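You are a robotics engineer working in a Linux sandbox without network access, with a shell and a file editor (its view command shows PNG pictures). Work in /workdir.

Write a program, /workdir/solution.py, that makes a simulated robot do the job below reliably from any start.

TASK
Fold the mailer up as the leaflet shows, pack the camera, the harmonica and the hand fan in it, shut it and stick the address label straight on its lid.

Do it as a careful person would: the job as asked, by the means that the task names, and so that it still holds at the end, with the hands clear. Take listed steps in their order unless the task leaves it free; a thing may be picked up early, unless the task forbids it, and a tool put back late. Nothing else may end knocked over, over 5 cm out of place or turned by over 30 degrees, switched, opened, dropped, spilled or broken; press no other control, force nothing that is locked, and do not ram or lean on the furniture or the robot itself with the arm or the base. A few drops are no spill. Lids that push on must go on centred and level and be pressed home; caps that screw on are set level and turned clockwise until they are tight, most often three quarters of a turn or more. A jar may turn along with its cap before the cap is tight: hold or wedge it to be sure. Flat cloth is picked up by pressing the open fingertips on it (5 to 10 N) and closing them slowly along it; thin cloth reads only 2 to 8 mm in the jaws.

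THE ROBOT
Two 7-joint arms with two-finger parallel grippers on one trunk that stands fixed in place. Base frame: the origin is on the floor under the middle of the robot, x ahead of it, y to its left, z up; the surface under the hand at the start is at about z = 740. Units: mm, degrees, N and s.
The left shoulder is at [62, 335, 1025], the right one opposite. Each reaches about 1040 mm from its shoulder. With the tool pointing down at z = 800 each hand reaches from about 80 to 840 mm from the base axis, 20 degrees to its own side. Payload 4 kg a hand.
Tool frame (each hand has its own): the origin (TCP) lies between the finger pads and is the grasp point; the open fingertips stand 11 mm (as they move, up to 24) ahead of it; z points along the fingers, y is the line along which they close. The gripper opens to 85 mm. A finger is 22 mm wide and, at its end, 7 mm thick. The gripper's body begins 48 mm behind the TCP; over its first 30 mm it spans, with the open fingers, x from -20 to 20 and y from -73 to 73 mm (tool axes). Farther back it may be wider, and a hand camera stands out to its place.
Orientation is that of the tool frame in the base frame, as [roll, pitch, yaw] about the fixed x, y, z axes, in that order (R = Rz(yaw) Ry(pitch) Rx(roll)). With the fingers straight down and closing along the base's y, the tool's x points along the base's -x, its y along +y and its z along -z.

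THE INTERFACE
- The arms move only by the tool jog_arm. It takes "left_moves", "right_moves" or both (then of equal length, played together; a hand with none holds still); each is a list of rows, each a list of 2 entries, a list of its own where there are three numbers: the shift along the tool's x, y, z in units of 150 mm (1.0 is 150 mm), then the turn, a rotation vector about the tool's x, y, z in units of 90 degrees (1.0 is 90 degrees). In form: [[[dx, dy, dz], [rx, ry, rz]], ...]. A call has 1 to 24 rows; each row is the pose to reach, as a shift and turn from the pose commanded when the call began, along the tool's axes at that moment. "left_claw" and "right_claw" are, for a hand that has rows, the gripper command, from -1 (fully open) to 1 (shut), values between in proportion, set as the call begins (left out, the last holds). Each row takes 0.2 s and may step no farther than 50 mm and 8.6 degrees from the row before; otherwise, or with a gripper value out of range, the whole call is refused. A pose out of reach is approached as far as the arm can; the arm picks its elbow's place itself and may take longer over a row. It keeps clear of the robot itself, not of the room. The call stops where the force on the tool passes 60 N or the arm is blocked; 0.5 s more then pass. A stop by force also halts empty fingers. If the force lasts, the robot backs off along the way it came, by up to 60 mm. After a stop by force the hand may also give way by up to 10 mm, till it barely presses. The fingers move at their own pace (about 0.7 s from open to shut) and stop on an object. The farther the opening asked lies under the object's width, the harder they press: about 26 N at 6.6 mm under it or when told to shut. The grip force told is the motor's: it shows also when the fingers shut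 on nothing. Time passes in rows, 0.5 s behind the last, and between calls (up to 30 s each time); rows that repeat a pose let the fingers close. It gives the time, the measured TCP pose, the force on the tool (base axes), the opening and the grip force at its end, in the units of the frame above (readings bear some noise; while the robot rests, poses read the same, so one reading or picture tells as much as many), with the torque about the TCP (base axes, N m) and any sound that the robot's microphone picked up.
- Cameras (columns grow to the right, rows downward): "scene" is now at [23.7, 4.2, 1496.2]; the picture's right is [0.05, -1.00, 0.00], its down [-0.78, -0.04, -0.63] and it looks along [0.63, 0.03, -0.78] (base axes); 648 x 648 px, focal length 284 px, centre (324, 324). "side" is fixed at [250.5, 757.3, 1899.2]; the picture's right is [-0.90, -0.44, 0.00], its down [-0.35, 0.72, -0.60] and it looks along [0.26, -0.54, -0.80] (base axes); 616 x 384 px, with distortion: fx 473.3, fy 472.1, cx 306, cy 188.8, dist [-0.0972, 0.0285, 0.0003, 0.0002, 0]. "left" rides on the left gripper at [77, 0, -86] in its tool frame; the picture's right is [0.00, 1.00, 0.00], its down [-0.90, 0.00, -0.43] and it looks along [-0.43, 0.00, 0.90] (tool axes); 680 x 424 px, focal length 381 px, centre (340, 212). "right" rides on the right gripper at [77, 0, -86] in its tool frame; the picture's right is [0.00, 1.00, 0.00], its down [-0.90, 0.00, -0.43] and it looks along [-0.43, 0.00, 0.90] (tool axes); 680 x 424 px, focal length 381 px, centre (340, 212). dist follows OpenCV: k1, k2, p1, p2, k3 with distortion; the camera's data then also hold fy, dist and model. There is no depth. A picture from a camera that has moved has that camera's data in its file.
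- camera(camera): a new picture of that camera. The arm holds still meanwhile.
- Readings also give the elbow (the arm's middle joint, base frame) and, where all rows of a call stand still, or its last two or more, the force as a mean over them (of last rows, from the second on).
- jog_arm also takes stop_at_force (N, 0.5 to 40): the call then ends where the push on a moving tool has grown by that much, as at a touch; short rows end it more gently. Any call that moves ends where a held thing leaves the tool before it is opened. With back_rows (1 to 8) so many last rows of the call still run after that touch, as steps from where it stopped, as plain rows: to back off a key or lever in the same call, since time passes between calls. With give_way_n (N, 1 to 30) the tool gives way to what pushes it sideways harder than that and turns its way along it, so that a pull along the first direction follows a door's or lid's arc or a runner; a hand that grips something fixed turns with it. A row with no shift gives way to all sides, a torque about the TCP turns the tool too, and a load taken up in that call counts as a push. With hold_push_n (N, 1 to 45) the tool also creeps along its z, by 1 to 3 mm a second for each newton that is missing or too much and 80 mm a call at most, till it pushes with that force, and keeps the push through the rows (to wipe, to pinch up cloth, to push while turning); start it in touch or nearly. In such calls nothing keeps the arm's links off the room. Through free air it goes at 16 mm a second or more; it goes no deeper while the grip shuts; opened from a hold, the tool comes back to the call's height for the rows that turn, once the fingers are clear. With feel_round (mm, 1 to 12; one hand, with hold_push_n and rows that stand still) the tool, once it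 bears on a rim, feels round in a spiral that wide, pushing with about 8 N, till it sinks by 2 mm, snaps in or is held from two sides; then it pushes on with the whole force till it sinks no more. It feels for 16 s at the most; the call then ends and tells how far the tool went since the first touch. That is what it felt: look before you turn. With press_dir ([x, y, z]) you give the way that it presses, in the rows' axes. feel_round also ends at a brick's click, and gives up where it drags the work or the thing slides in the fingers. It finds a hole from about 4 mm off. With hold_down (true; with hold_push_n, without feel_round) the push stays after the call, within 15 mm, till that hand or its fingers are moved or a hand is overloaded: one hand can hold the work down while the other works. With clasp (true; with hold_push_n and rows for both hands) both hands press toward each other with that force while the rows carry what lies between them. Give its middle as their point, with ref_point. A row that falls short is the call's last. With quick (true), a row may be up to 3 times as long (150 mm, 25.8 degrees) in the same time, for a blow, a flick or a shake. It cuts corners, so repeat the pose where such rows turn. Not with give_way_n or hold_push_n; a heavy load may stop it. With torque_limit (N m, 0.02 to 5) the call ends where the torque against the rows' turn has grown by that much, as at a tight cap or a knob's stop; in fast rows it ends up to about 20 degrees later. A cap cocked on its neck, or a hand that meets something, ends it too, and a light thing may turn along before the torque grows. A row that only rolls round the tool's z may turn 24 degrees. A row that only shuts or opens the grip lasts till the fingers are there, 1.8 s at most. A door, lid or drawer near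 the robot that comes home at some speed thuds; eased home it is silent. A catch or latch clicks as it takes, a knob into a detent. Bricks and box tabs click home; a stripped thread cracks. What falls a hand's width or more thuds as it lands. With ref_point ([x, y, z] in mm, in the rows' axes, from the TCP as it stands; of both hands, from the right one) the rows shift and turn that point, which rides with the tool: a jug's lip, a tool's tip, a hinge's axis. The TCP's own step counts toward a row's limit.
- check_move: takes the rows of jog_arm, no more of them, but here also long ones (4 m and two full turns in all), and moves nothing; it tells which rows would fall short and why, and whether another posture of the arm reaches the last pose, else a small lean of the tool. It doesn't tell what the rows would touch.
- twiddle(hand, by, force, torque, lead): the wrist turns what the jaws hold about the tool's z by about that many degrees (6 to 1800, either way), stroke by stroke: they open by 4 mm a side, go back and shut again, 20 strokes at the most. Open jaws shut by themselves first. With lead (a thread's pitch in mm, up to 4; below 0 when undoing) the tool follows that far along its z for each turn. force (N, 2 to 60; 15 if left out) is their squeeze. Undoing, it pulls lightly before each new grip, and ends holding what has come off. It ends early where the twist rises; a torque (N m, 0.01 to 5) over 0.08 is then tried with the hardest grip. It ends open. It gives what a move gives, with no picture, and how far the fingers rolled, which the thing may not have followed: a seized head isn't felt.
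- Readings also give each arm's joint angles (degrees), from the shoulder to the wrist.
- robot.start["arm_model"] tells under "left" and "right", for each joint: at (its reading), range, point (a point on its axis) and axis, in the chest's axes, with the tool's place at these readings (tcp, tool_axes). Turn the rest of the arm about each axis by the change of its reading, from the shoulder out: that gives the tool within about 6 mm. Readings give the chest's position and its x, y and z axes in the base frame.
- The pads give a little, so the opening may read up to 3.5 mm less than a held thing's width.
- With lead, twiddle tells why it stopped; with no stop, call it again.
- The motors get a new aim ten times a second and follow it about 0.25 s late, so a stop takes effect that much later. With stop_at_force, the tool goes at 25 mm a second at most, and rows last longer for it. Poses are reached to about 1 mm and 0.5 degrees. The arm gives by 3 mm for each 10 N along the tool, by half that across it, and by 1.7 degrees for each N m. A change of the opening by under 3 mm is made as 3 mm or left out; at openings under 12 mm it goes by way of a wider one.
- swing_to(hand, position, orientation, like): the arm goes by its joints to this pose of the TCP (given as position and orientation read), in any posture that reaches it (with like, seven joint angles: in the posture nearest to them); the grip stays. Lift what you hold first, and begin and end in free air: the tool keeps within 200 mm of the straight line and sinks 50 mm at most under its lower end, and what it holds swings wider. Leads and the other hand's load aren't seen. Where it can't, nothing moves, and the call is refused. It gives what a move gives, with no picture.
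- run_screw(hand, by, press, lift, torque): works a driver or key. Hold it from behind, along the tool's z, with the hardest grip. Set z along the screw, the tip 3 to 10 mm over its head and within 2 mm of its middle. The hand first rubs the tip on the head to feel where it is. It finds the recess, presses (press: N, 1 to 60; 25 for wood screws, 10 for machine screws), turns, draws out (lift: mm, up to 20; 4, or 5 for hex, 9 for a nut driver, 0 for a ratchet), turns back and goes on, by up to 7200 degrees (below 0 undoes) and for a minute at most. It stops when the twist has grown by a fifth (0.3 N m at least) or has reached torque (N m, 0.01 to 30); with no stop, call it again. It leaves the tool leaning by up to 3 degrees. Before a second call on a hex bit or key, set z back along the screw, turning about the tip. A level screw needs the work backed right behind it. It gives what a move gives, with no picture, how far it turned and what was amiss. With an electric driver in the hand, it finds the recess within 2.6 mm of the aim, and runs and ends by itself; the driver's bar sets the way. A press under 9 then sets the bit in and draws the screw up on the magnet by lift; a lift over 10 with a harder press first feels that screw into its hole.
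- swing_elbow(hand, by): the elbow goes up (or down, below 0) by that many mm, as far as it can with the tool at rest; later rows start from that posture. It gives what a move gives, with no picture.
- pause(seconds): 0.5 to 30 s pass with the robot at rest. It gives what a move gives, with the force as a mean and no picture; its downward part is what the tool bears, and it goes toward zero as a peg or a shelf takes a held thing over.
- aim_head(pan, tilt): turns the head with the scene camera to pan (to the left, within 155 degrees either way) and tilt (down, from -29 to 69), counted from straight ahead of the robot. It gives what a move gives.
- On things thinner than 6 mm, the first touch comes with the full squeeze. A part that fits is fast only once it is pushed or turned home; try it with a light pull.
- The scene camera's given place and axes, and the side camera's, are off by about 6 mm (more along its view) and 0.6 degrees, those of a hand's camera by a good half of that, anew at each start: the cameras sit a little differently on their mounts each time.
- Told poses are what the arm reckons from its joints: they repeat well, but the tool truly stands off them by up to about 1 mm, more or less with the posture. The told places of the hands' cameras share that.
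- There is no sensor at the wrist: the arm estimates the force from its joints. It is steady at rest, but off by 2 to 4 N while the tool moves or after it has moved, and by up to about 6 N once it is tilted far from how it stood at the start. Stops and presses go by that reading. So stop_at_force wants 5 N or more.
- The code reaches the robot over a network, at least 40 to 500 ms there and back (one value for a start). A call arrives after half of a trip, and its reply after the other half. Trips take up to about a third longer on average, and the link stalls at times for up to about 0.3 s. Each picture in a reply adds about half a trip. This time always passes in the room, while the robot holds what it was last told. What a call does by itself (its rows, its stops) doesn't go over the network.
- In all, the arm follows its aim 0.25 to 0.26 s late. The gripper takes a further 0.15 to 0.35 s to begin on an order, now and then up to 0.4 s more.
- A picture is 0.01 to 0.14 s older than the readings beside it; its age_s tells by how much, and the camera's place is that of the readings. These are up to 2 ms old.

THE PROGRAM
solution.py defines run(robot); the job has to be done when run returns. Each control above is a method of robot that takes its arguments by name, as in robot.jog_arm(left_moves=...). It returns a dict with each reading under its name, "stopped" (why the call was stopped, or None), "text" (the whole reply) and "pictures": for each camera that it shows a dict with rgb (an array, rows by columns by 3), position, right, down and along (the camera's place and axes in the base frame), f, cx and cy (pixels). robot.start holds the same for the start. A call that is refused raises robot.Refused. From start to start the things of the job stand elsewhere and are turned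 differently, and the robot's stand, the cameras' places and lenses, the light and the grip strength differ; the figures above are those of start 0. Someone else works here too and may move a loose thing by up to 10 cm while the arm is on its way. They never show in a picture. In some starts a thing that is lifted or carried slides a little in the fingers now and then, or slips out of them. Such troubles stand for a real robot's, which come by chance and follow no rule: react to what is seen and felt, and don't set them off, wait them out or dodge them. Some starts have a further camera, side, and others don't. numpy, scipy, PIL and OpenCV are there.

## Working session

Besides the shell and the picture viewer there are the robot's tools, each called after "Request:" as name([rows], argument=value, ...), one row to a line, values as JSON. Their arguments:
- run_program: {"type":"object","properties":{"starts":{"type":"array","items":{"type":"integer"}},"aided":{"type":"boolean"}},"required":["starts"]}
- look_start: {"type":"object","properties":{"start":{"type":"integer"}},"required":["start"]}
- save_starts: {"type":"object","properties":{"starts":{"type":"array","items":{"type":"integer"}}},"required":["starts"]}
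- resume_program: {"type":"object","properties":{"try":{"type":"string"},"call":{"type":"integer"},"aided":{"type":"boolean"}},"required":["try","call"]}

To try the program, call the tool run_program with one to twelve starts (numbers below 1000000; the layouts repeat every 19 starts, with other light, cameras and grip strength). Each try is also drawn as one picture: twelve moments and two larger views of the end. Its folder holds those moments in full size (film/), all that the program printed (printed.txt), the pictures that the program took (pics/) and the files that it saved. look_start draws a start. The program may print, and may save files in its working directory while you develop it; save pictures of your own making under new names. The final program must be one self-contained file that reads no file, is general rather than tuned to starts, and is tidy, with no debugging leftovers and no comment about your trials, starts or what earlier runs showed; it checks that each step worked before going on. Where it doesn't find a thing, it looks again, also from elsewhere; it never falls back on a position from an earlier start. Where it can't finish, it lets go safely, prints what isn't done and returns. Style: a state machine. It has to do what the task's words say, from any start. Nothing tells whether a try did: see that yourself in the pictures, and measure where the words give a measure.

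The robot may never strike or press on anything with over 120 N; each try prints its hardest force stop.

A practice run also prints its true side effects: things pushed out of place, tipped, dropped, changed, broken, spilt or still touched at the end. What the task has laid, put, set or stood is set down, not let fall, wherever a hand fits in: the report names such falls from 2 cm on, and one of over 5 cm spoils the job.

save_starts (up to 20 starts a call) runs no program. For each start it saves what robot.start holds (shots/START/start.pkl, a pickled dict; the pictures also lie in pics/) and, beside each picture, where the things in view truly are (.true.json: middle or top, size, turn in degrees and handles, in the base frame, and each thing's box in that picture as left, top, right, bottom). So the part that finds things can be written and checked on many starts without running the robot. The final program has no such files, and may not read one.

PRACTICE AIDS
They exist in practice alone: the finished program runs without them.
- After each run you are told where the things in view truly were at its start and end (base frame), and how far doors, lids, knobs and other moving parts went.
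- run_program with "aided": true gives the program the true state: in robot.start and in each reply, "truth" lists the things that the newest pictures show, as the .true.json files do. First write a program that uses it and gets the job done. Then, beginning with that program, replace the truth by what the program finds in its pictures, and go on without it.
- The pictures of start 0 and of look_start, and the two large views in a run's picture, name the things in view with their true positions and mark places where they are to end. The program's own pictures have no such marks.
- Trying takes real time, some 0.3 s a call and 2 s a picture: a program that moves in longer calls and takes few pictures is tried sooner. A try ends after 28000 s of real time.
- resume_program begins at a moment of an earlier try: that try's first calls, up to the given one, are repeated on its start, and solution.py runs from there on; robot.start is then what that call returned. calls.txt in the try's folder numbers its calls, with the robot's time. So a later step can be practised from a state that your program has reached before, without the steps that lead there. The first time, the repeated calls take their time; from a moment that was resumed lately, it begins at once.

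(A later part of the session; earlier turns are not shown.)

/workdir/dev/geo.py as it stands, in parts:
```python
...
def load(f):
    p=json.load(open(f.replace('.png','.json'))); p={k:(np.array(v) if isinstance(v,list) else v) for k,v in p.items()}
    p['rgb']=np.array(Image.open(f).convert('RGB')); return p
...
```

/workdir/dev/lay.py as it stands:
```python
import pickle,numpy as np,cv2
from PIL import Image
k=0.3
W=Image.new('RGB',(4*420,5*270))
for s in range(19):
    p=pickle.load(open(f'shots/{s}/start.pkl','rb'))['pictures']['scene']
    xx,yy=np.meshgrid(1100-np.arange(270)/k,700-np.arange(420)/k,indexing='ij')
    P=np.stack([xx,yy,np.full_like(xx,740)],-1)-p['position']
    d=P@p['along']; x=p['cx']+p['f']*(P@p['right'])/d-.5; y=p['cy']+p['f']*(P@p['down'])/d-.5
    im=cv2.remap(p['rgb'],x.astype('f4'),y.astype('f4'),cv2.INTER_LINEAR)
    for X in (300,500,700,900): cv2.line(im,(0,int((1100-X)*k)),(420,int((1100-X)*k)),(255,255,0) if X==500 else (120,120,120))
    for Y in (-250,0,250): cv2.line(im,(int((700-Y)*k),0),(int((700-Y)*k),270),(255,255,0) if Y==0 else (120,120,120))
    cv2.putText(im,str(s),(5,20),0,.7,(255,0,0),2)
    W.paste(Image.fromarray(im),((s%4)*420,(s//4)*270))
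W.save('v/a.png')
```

View /workdir/v/a.png

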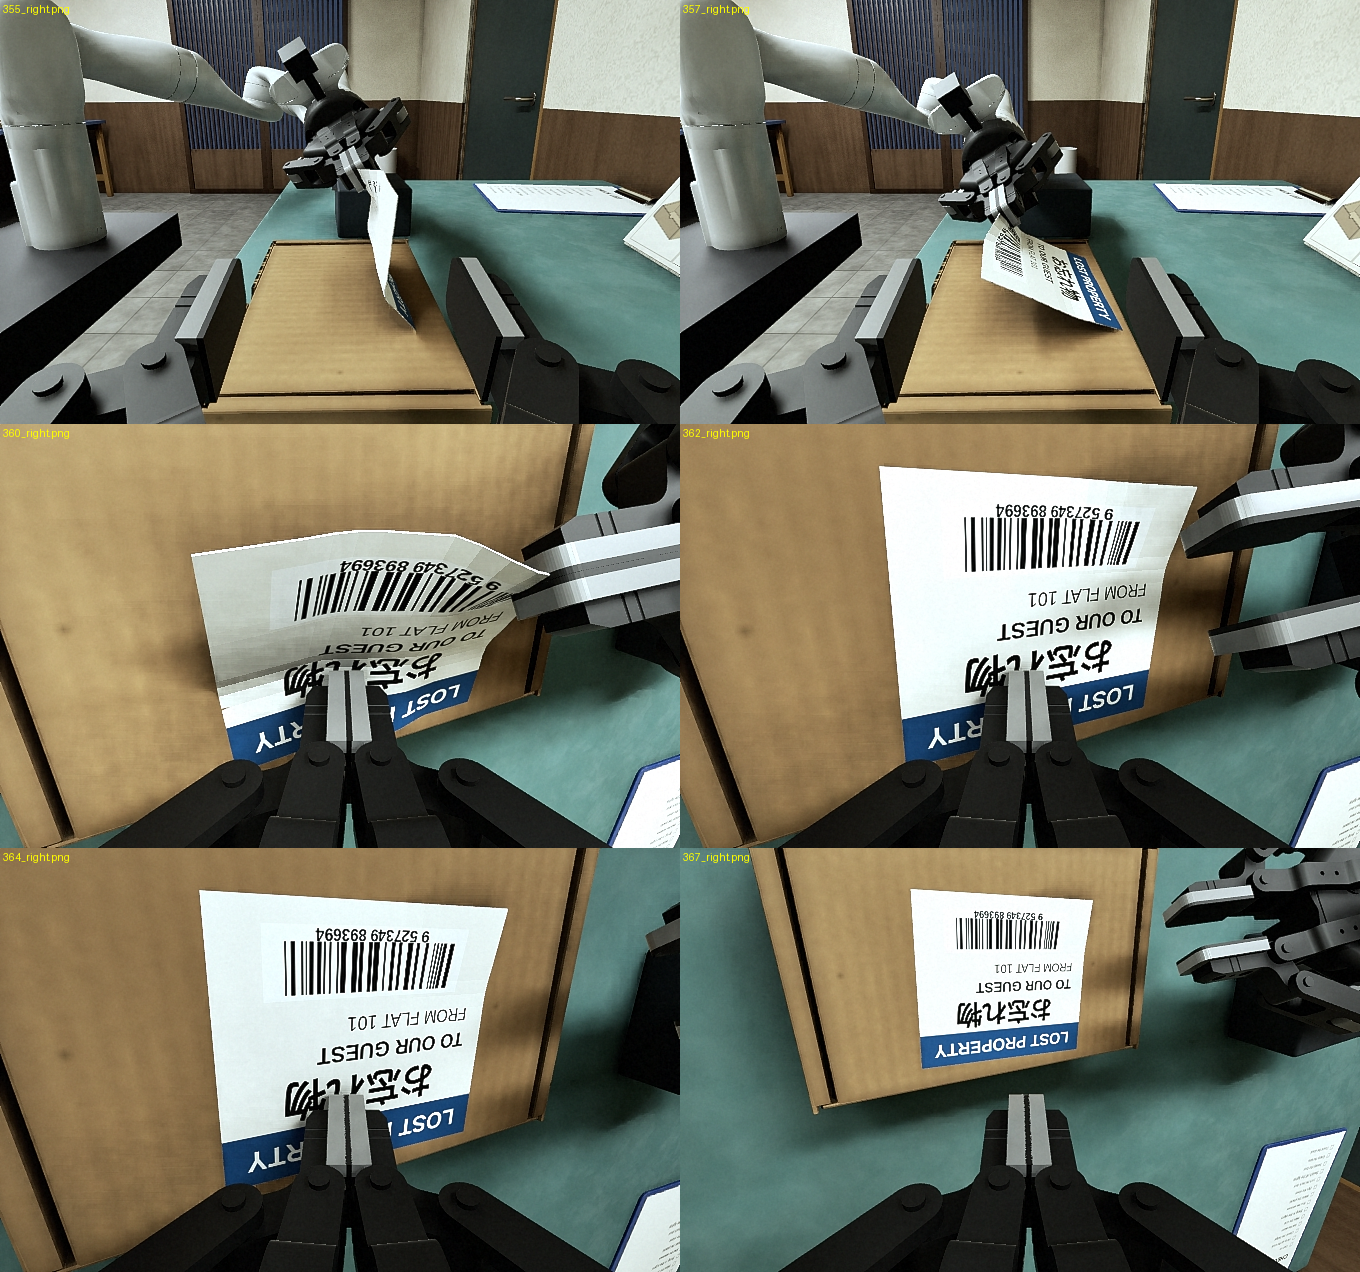

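```bash
cd /workdir; cat > dev/layouts.py <<'P'
import json,glob,pickle,numpy as np
EDGE=[313,270,266,256,262,264,373,220,210,283,317,350,311,412,368,349,348,308,316]
def things(s):
    T={}
    for f in sorted(glob.glob(f'/workdir/shots/{s}/pics/*.true.json')):
        d=json.load(open(f))
        for t in (d if isinstance(d,list) else d.get('things',d)): T[t['name']]=t
    return T
if __name__=='__main__':
    for s in range(19):
        T=things(s); st=pickle.load(open(f'/workdir/shots/{s}/start.pkl','rb')); p=st['pictures']['scene']
        f=lambda n,o=0:'%4d %4d %4d'%(*T[n]['centre'][:2],T[n]['yaw']+o) if n in T else '     ?        '
        print('%2d'%s,'M',f('mailer',90),int(T['mailer']['centre'][2]) if 'mailer' in T else '','|F',f('label feeder',90),'|C',f('camera'),'|H',f('harmonica'),'|Fa',f('hand fan'),'|E',EDGE[s],'f%d'%p['f'],p['rgb'].shape[:2],'f%d'%st['pictures']['left']['f'],'side' in st['pictures'],'dist' in p, [n for n in T if not n.startswith('mailer') and n not in ('camera','harmonica','hand fan','label feeder','address label')])
P
python3 dev/layouts.py; python3 dev/lay.py
```

```text
 0 M  420  -34    7 741 |F      ?         |C  588 -354  -36 |H  422 -371   90 |Fa  750 -205 -110 |E 313 f284 (648, 648) f380 True False []
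 1 M  404  -94   18 741 |F      ?         |C  464 -458    7 |H  351 -401 -138 |Fa  656 -388 -165 |E 270 f320 (648, 648) f380 True False []
 2 M  373  -15    1 741 |F  633  306    4 |C  422 -415  -77 |H  704 -291   48 |Fa  559 -345 -129 |E 266 f319 (648, 648) f380 True False []
 3 M  524  -70  -23 741 |F      ?         |C  361 -322    7 |H  659 -388  107 |Fa  545 -408 -126 |E 256 f334 (648, 648) f380 True False []
 4 M  546 -128   48 741 |F  422  226  -12 |C  398 -498 -142 |H  504 -377  -69 |Fa  638 -416  122 |E 262 f281 (648, 648) f380 True False []
 5 M  393   14   11 741 |F  572  432  -10 |C  378 -306 -161 |H  539 -393  -64 |Fa  581 -215 -141 |E 264 f241 (648, 648) f380 True False []
 6 M  564  -92    6 741 |F      ?         |C  448 -330  -33 |H  701 -403  -85 |Fa  527 -522 -108 |E 373 f253 (648, 648) f380 True False []
 7 M  448  117  -60 741 |F      ?         |C  310 -281   32 |H  423 -309 -123 |Fa  588 -410   93 |E 220 f263 (648, 648) f380 True False []
 8 M  397  -11   25 741 |F      ?         |C  352 -453 -124 |H  587 -250 -118 |Fa  596 -421  126 |E 210 f332 (648, 648) f380 True False []
 9 M  411   51  -30 741 |F      ?         |C  404 -245   15 |H  358 -389  -28 |Fa  677 -355   20 |E 283 f295 (648, 648) f380 True False []
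10 M  477   24  -21 741 |F      ?         |C  802 -273  -94 |H  650 -218 -143 |Fa  525 -373  104 |E 317 f281 (648, 648) f380 True False []
11 M  554   13   49 741 |F      ?         |C  572 -248 -179 |H  621 -343   55 |Fa  741 -315  103 |E 350 f254 (648, 648) f380 True False []
12 M  536 -117    5 741 |F      ?         |C  709 -342 -167 |H  476 -480  -35 |Fa  592 -492  104 |E 311 f260 (648, 648) f380 True False []
13 M  505  -29    0 741 |F      ?         |C  814 -415  115 |H  621 -341  -19 |Fa  853 -231 -142 |E 412 f307 (648, 648) f380 True False []
14 M  568   44   10 741 |F      ?         |C  524 -340   52 |H  686 -276 -158 |Fa  658 -452  -44 |E 368 f246 (648, 648) f380 True False []
15 M  511 -111   15 741 |F      ?         |C  534 -526   28 |H  771 -255 -160 |Fa  818 -376 -127 |E 349 f311 (648, 648) f380 True False []
16 M  558  -21    9 741 |F      ?         |C  472 -376  -57 |H  590 -376   67 |Fa  703 -282   92 |E 348 f316 (648, 648) f380 True False []
17 M  553   98  -31 741 |F      ?         |C  383 -189   70 |H  440 -339   68 |Fa  601 -383 -161 |E 308 f326 (648, 648) f380 True False []
18 M  478   45   -2 741 |F  507  401    5 |C  452 -350  123 |H  566 -276  -61 |Fa  787 -295  117 |E 316 f306 (648, 648) f380 True False []
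```

View /workdir/v/a.png

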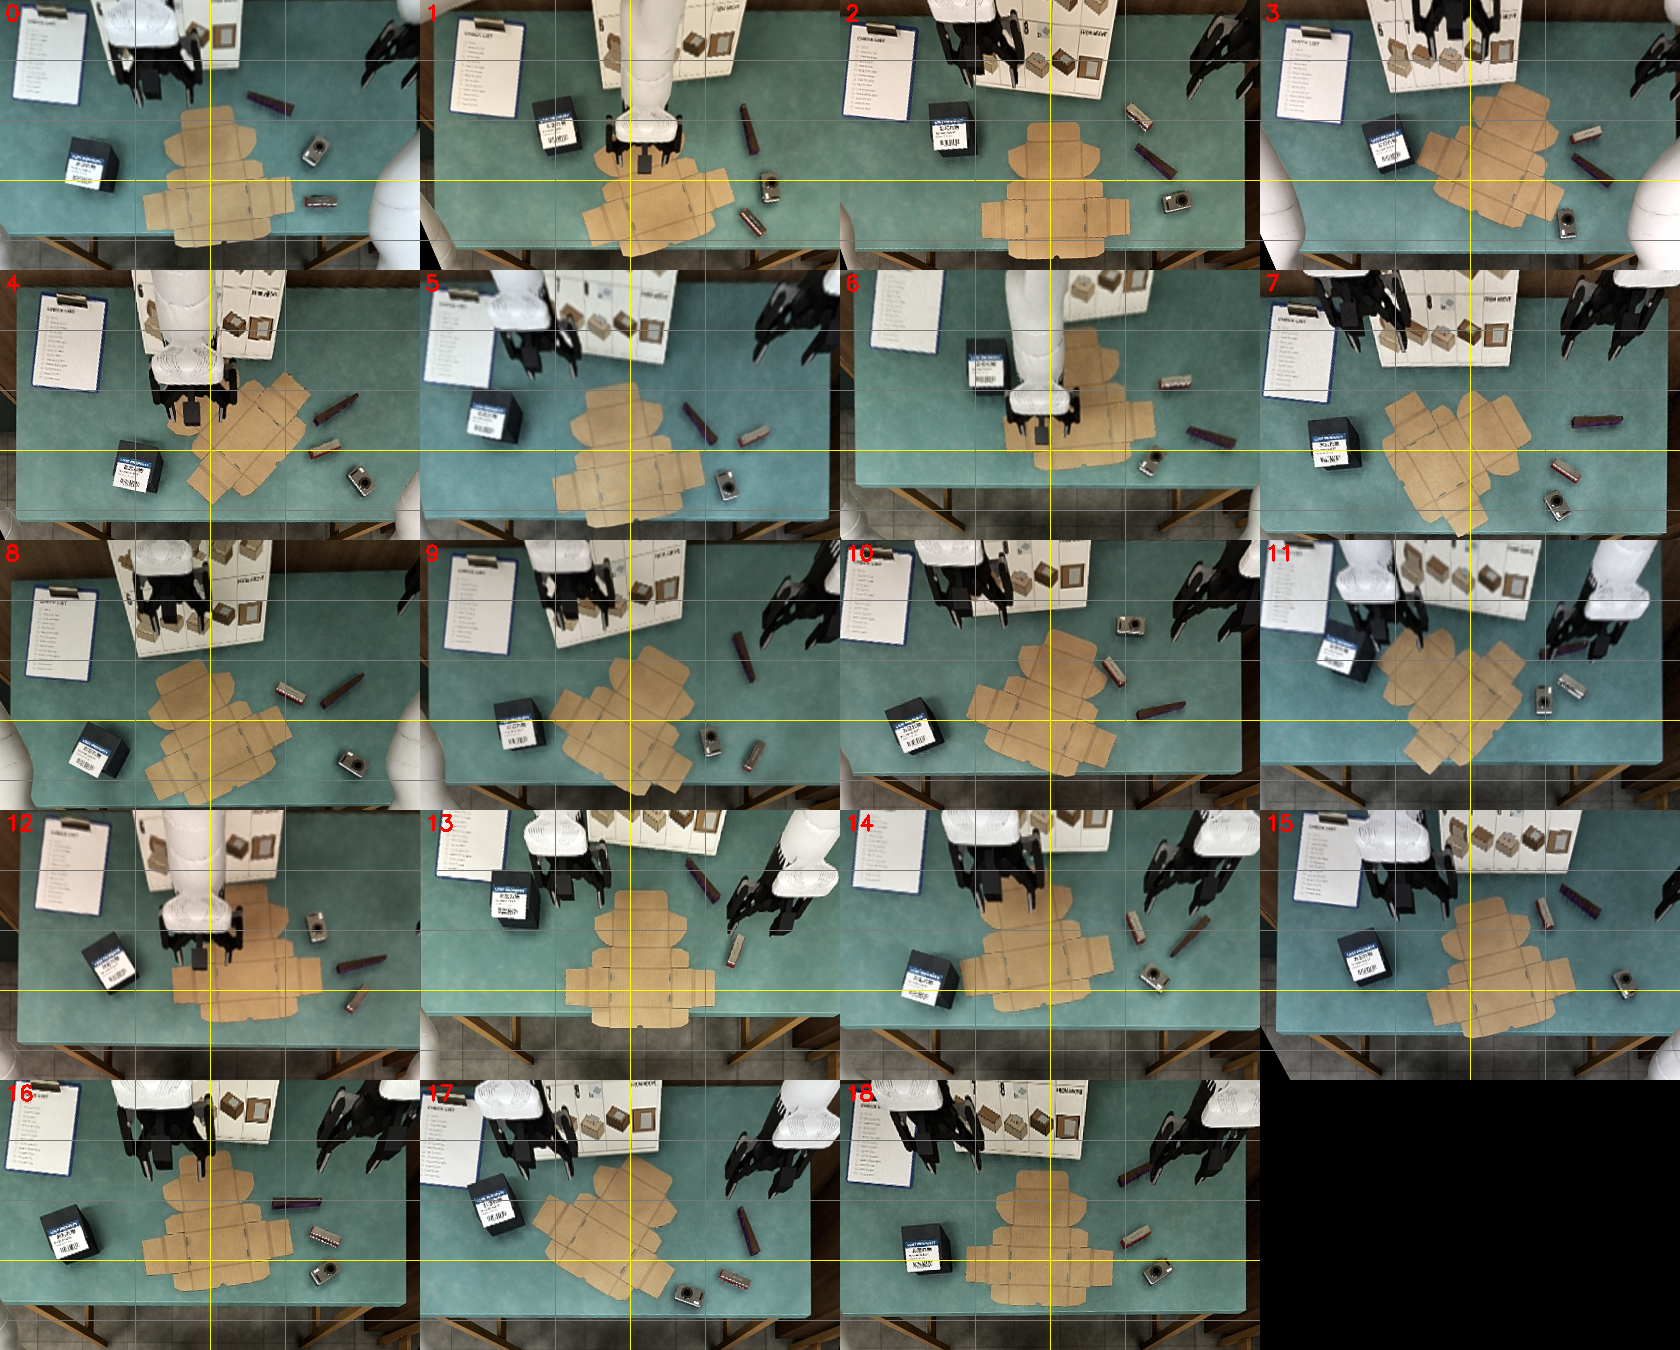

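```bash
cd /workdir; python3 - <<'P'
import pickle,numpy as np,cv2,sys
sys.path.insert(0,'dev')
from layouts import *
import matplotlib
P
python3 - <<'P'
import pickle,numpy as np,cv2,sys
W=np.zeros((19*60,3*400,3),np.uint8)
for s in range(19):
    st=pickle.load(open(f'/workdir/shots/{s}/start.pkl','rb'))
    o=[]
    for j,c in enumerate(('scene','left','right')):
        p=st['pictures'][c]; im=cv2.blur(p['rgb'].astype('f4'),(3,3))+3
        g=np.log(im[...,1]/im[...,0]); b=np.log(im[...,2]/im[...,1]); br=im.max(2)>50
        t=(g>.2)&br; k=(g<-.08)&(b<-.2)&(im[...,0]>120); w=(im.min(2)>170)
        m=lambda z:'%5.2f %5.2f'%(np.median(g[z]),np.median(b[z])) if z.sum()>500 else '     -     '
        o.append(f"T{m(t)} ({np.percentile(g[t],5):.2f}) K{m(k)} W{m(w)}")
        if set(p)-{'rgb','position','right','down','along','f','cx','cy'} and s==0: print(c,set(p))
    print('%2d'%s,' | '.join(o))
P
```

```text
scene {'rgb', 'age_s', 'along', 'position', 'cx', 'cy', 'right', 'down', 'f'}
left {'rgb', 'age_s', 'along', 'position', 'cx', 'cy', 'right', 'down', 'f'}
right {'rgb', 'age_s', 'along', 'position', 'cx', 'cy', 'right', 'down', 'f'}
 0 T 0.33 -0.02 (0.27) K-0.13 -0.29 W 0.02 -0.03 | T 0.25 -0.08 (0.21) K-0.19 -0.34 W-0.03 -0.05 | T 0.26 -0.05 (0.24) K-0.17 -0.31 W-0.02 -0.06
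 1 T 0.23 -0.12 (0.21) K-0.18 -0.36 W-0.07 -0.14 | T 0.29 -0.05 (0.25) K-0.16 -0.33 W 0.00 -0.01 | T 0.24 -0.08 (0.21) K-0.17 -0.31 W-0.05 -0.06
 2 T 0.23 -0.12 (0.20) K-0.20 -0.34 W-0.07 -0.07 | T 0.28 -0.12 (0.24) K-0.22 -0.42 W-0.02 -0.07 | T 0.26 -0.16 (0.23) K-0.22 -0.44 W-0.04 -0.13
 3 T 0.25 -0.03 (0.22) K-0.21 -0.32 W-0.04 -0.01 | T 0.26 -0.06 (0.23) K-0.21 -0.34 W-0.04 -0.06 | T 0.29 -0.03 (0.26) K-0.17 -0.30 W-0.01 -0.03
 4 T 0.24 -0.08 (0.21) K-0.19 -0.34 W-0.04 -0.05 | T 0.27 -0.04 (0.23) K-0.18 -0.33 W-0.00 -0.01 | T 0.25 -0.08 (0.22) K-0.19 -0.35 W-0.04 -0.07
 5 T 0.32  0.00 (0.25) K-0.14 -0.28 W 0.01 -0.04 | T 0.23 -0.04 (0.21) K-0.23 -0.33 W-0.05 -0.05 | T 0.31  0.01 (0.28) K-0.16 -0.27 W 0.00 -0.02
 6 T 0.28 -0.07 (0.24) K-0.18 -0.35 W-0.02 -0.10 | T 0.26 -0.08 (0.22) K-0.19 -0.37 W-0.02 -0.05 | T 0.27 -0.09 (0.24) K-0.18 -0.36 W-0.01 -0.05
 7 T 0.26 -0.04 (0.22) K-0.17 -0.30 W-0.03 -0.06 | T 0.32 -0.02 (0.29) K-0.14 -0.29 W 0.03 -0.00 | T 0.23 -0.08 (0.20) K-0.23 -0.35 W-0.06 -0.08
 8 T 0.29 -0.09 (0.25) K-0.18 -0.37 W-0.01 -0.04 | T 0.24 -0.11 (0.21) K-0.24 -0.40 W-0.06 -0.11 | T 0.26 -0.07 (0.23) K-0.21 -0.34 W-0.05 -0.06
 9 T 0.28 -0.07 (0.24) K-0.18 -0.34 W-0.03 -0.03 | T 0.30 -0.08 (0.26) K-0.18 -0.36 W-0.02 -0.07 | T 0.27 -0.08 (0.24) K-0.20 -0.36 W-0.04 -0.08
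10 T 0.25 -0.07 (0.21) K-0.20 -0.34 W-0.04 -0.06 | T 0.26 -0.09 (0.23) K-0.21 -0.37 W-0.03 -0.09 | T 0.21 -0.10 (0.20) K-0.27 -0.39 W-0.09 -0.11
11 T 0.32  0.02 (0.27) K-0.17 -0.28 W-0.00 -0.04 | T 0.31  0.01 (0.28) K-0.18 -0.29 W 0.00 -0.00 | T 0.33  0.02 (0.30) K-0.16 -0.28 W 0.01 -0.02
12 T 0.21 -0.09 (0.20) K-0.17 -0.27 W-0.09 -0.12 | T 0.23 -0.08 (0.21) K-0.23 -0.37 W-0.00 -0.01 | T 0.24 -0.07 (0.21) K-0.21 -0.35 W-0.05 -0.09
13 T 0.27 -0.08 (0.23) K-0.16 -0.35 W-0.03 -0.11 | T 0.26 -0.09 (0.22) K-0.19 -0.37 W-0.02 -0.04 | T 0.28 -0.08 (0.24) K-0.16 -0.34 W     -     
14 T 0.28 -0.06 (0.23) K-0.18 -0.34 W-0.00 -0.02 | T 0.26 -0.05 (0.22) K-0.19 -0.34 W-0.00 -0.01 | T 0.26 -0.08 (0.23) K-0.19 -0.36 W     -     
15 T 0.31  0.02 (0.26) K-0.17 -0.27 W-0.02 -0.05 | T 0.31  0.02 (0.27) K-0.17 -0.28 W 0.01  0.00 | T 0.23 -0.01 (0.21) K-0.25 -0.31 W-0.08 -0.06
16 T 0.28 -0.09 (0.23) K-0.20 -0.37 W-0.01 -0.04 | T 0.27 -0.06 (0.23) K-0.21 -0.36 W-0.01 -0.03 | T 0.25 -0.10 (0.21) K-0.24 -0.40 W-0.05 -0.10
17 T 0.28 -0.04 (0.24) K-0.17 -0.32 W-0.00 -0.02 | T 0.27 -0.04 (0.23) K-0.18 -0.32 W-0.01 -0.02 | T 0.33 -0.01 (0.30) K-0.12 -0.28 W 0.04  0.01
18 T 0.27 -0.09 (0.24) K-0.18 -0.36 W-0.02 -0.04 | T 0.32 -0.08 (0.28) K-0.16 -0.36 W 0.02 -0.03 | T 0.34 -0.05 (0.32) K-0.13 -0.33 W 0.04 -0.04Traceback (most recent call last):
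  File "<stdin>", line 4, in <module>
ModuleNotFoundError: No module named 'matplotlib'
```

```bash
cd /workdir; python3 - <<'P'
import cv2,numpy as np,glob
from PIL import Image
ims=[]
for s in (5,12,18):
    im=np.array(Image.open(f'shots/{s}/pics/000_scene.png').convert('RGB'))
    ims.append(cv2.resize(im[250:380,230:490],None,fx=3,fy=3,interpolation=cv2.INTER_NEAREST))
for f in (sorted(glob.glob('runs/043*/pics/*_scene.png'))[-1],):
    im=np.array(Image.open(f).convert('RGB')); ims.append(cv2.resize(im[220:350,190:450],None,fx=3,fy=3,interpolation=cv2.INTER_NEAREST))
Image.fromarray(np.vstack([np.hstack(ims[:2]),np.hstack(ims[2:])])).save('v/a.png')
P
ls runs/043*/pics | wc -l; ls runs/043*/pics | tail -3; cat runs/043*/pics/$(ls runs/043*/pics | grep json | tail -1)
```

```text
36
319_scene.png
326_scene.json
326_scene.png
{"position": [14.6, 2.4, 1485.4], "right": [0.0331, -0.9995, 0.0], "down": [-0.8576, -0.0284, -0.5136], "along": [0.5133, 0.017, -0.858], "f": 306.2, "cx": 324.0, "cy": 324.0, "age_s": 0.043}
```

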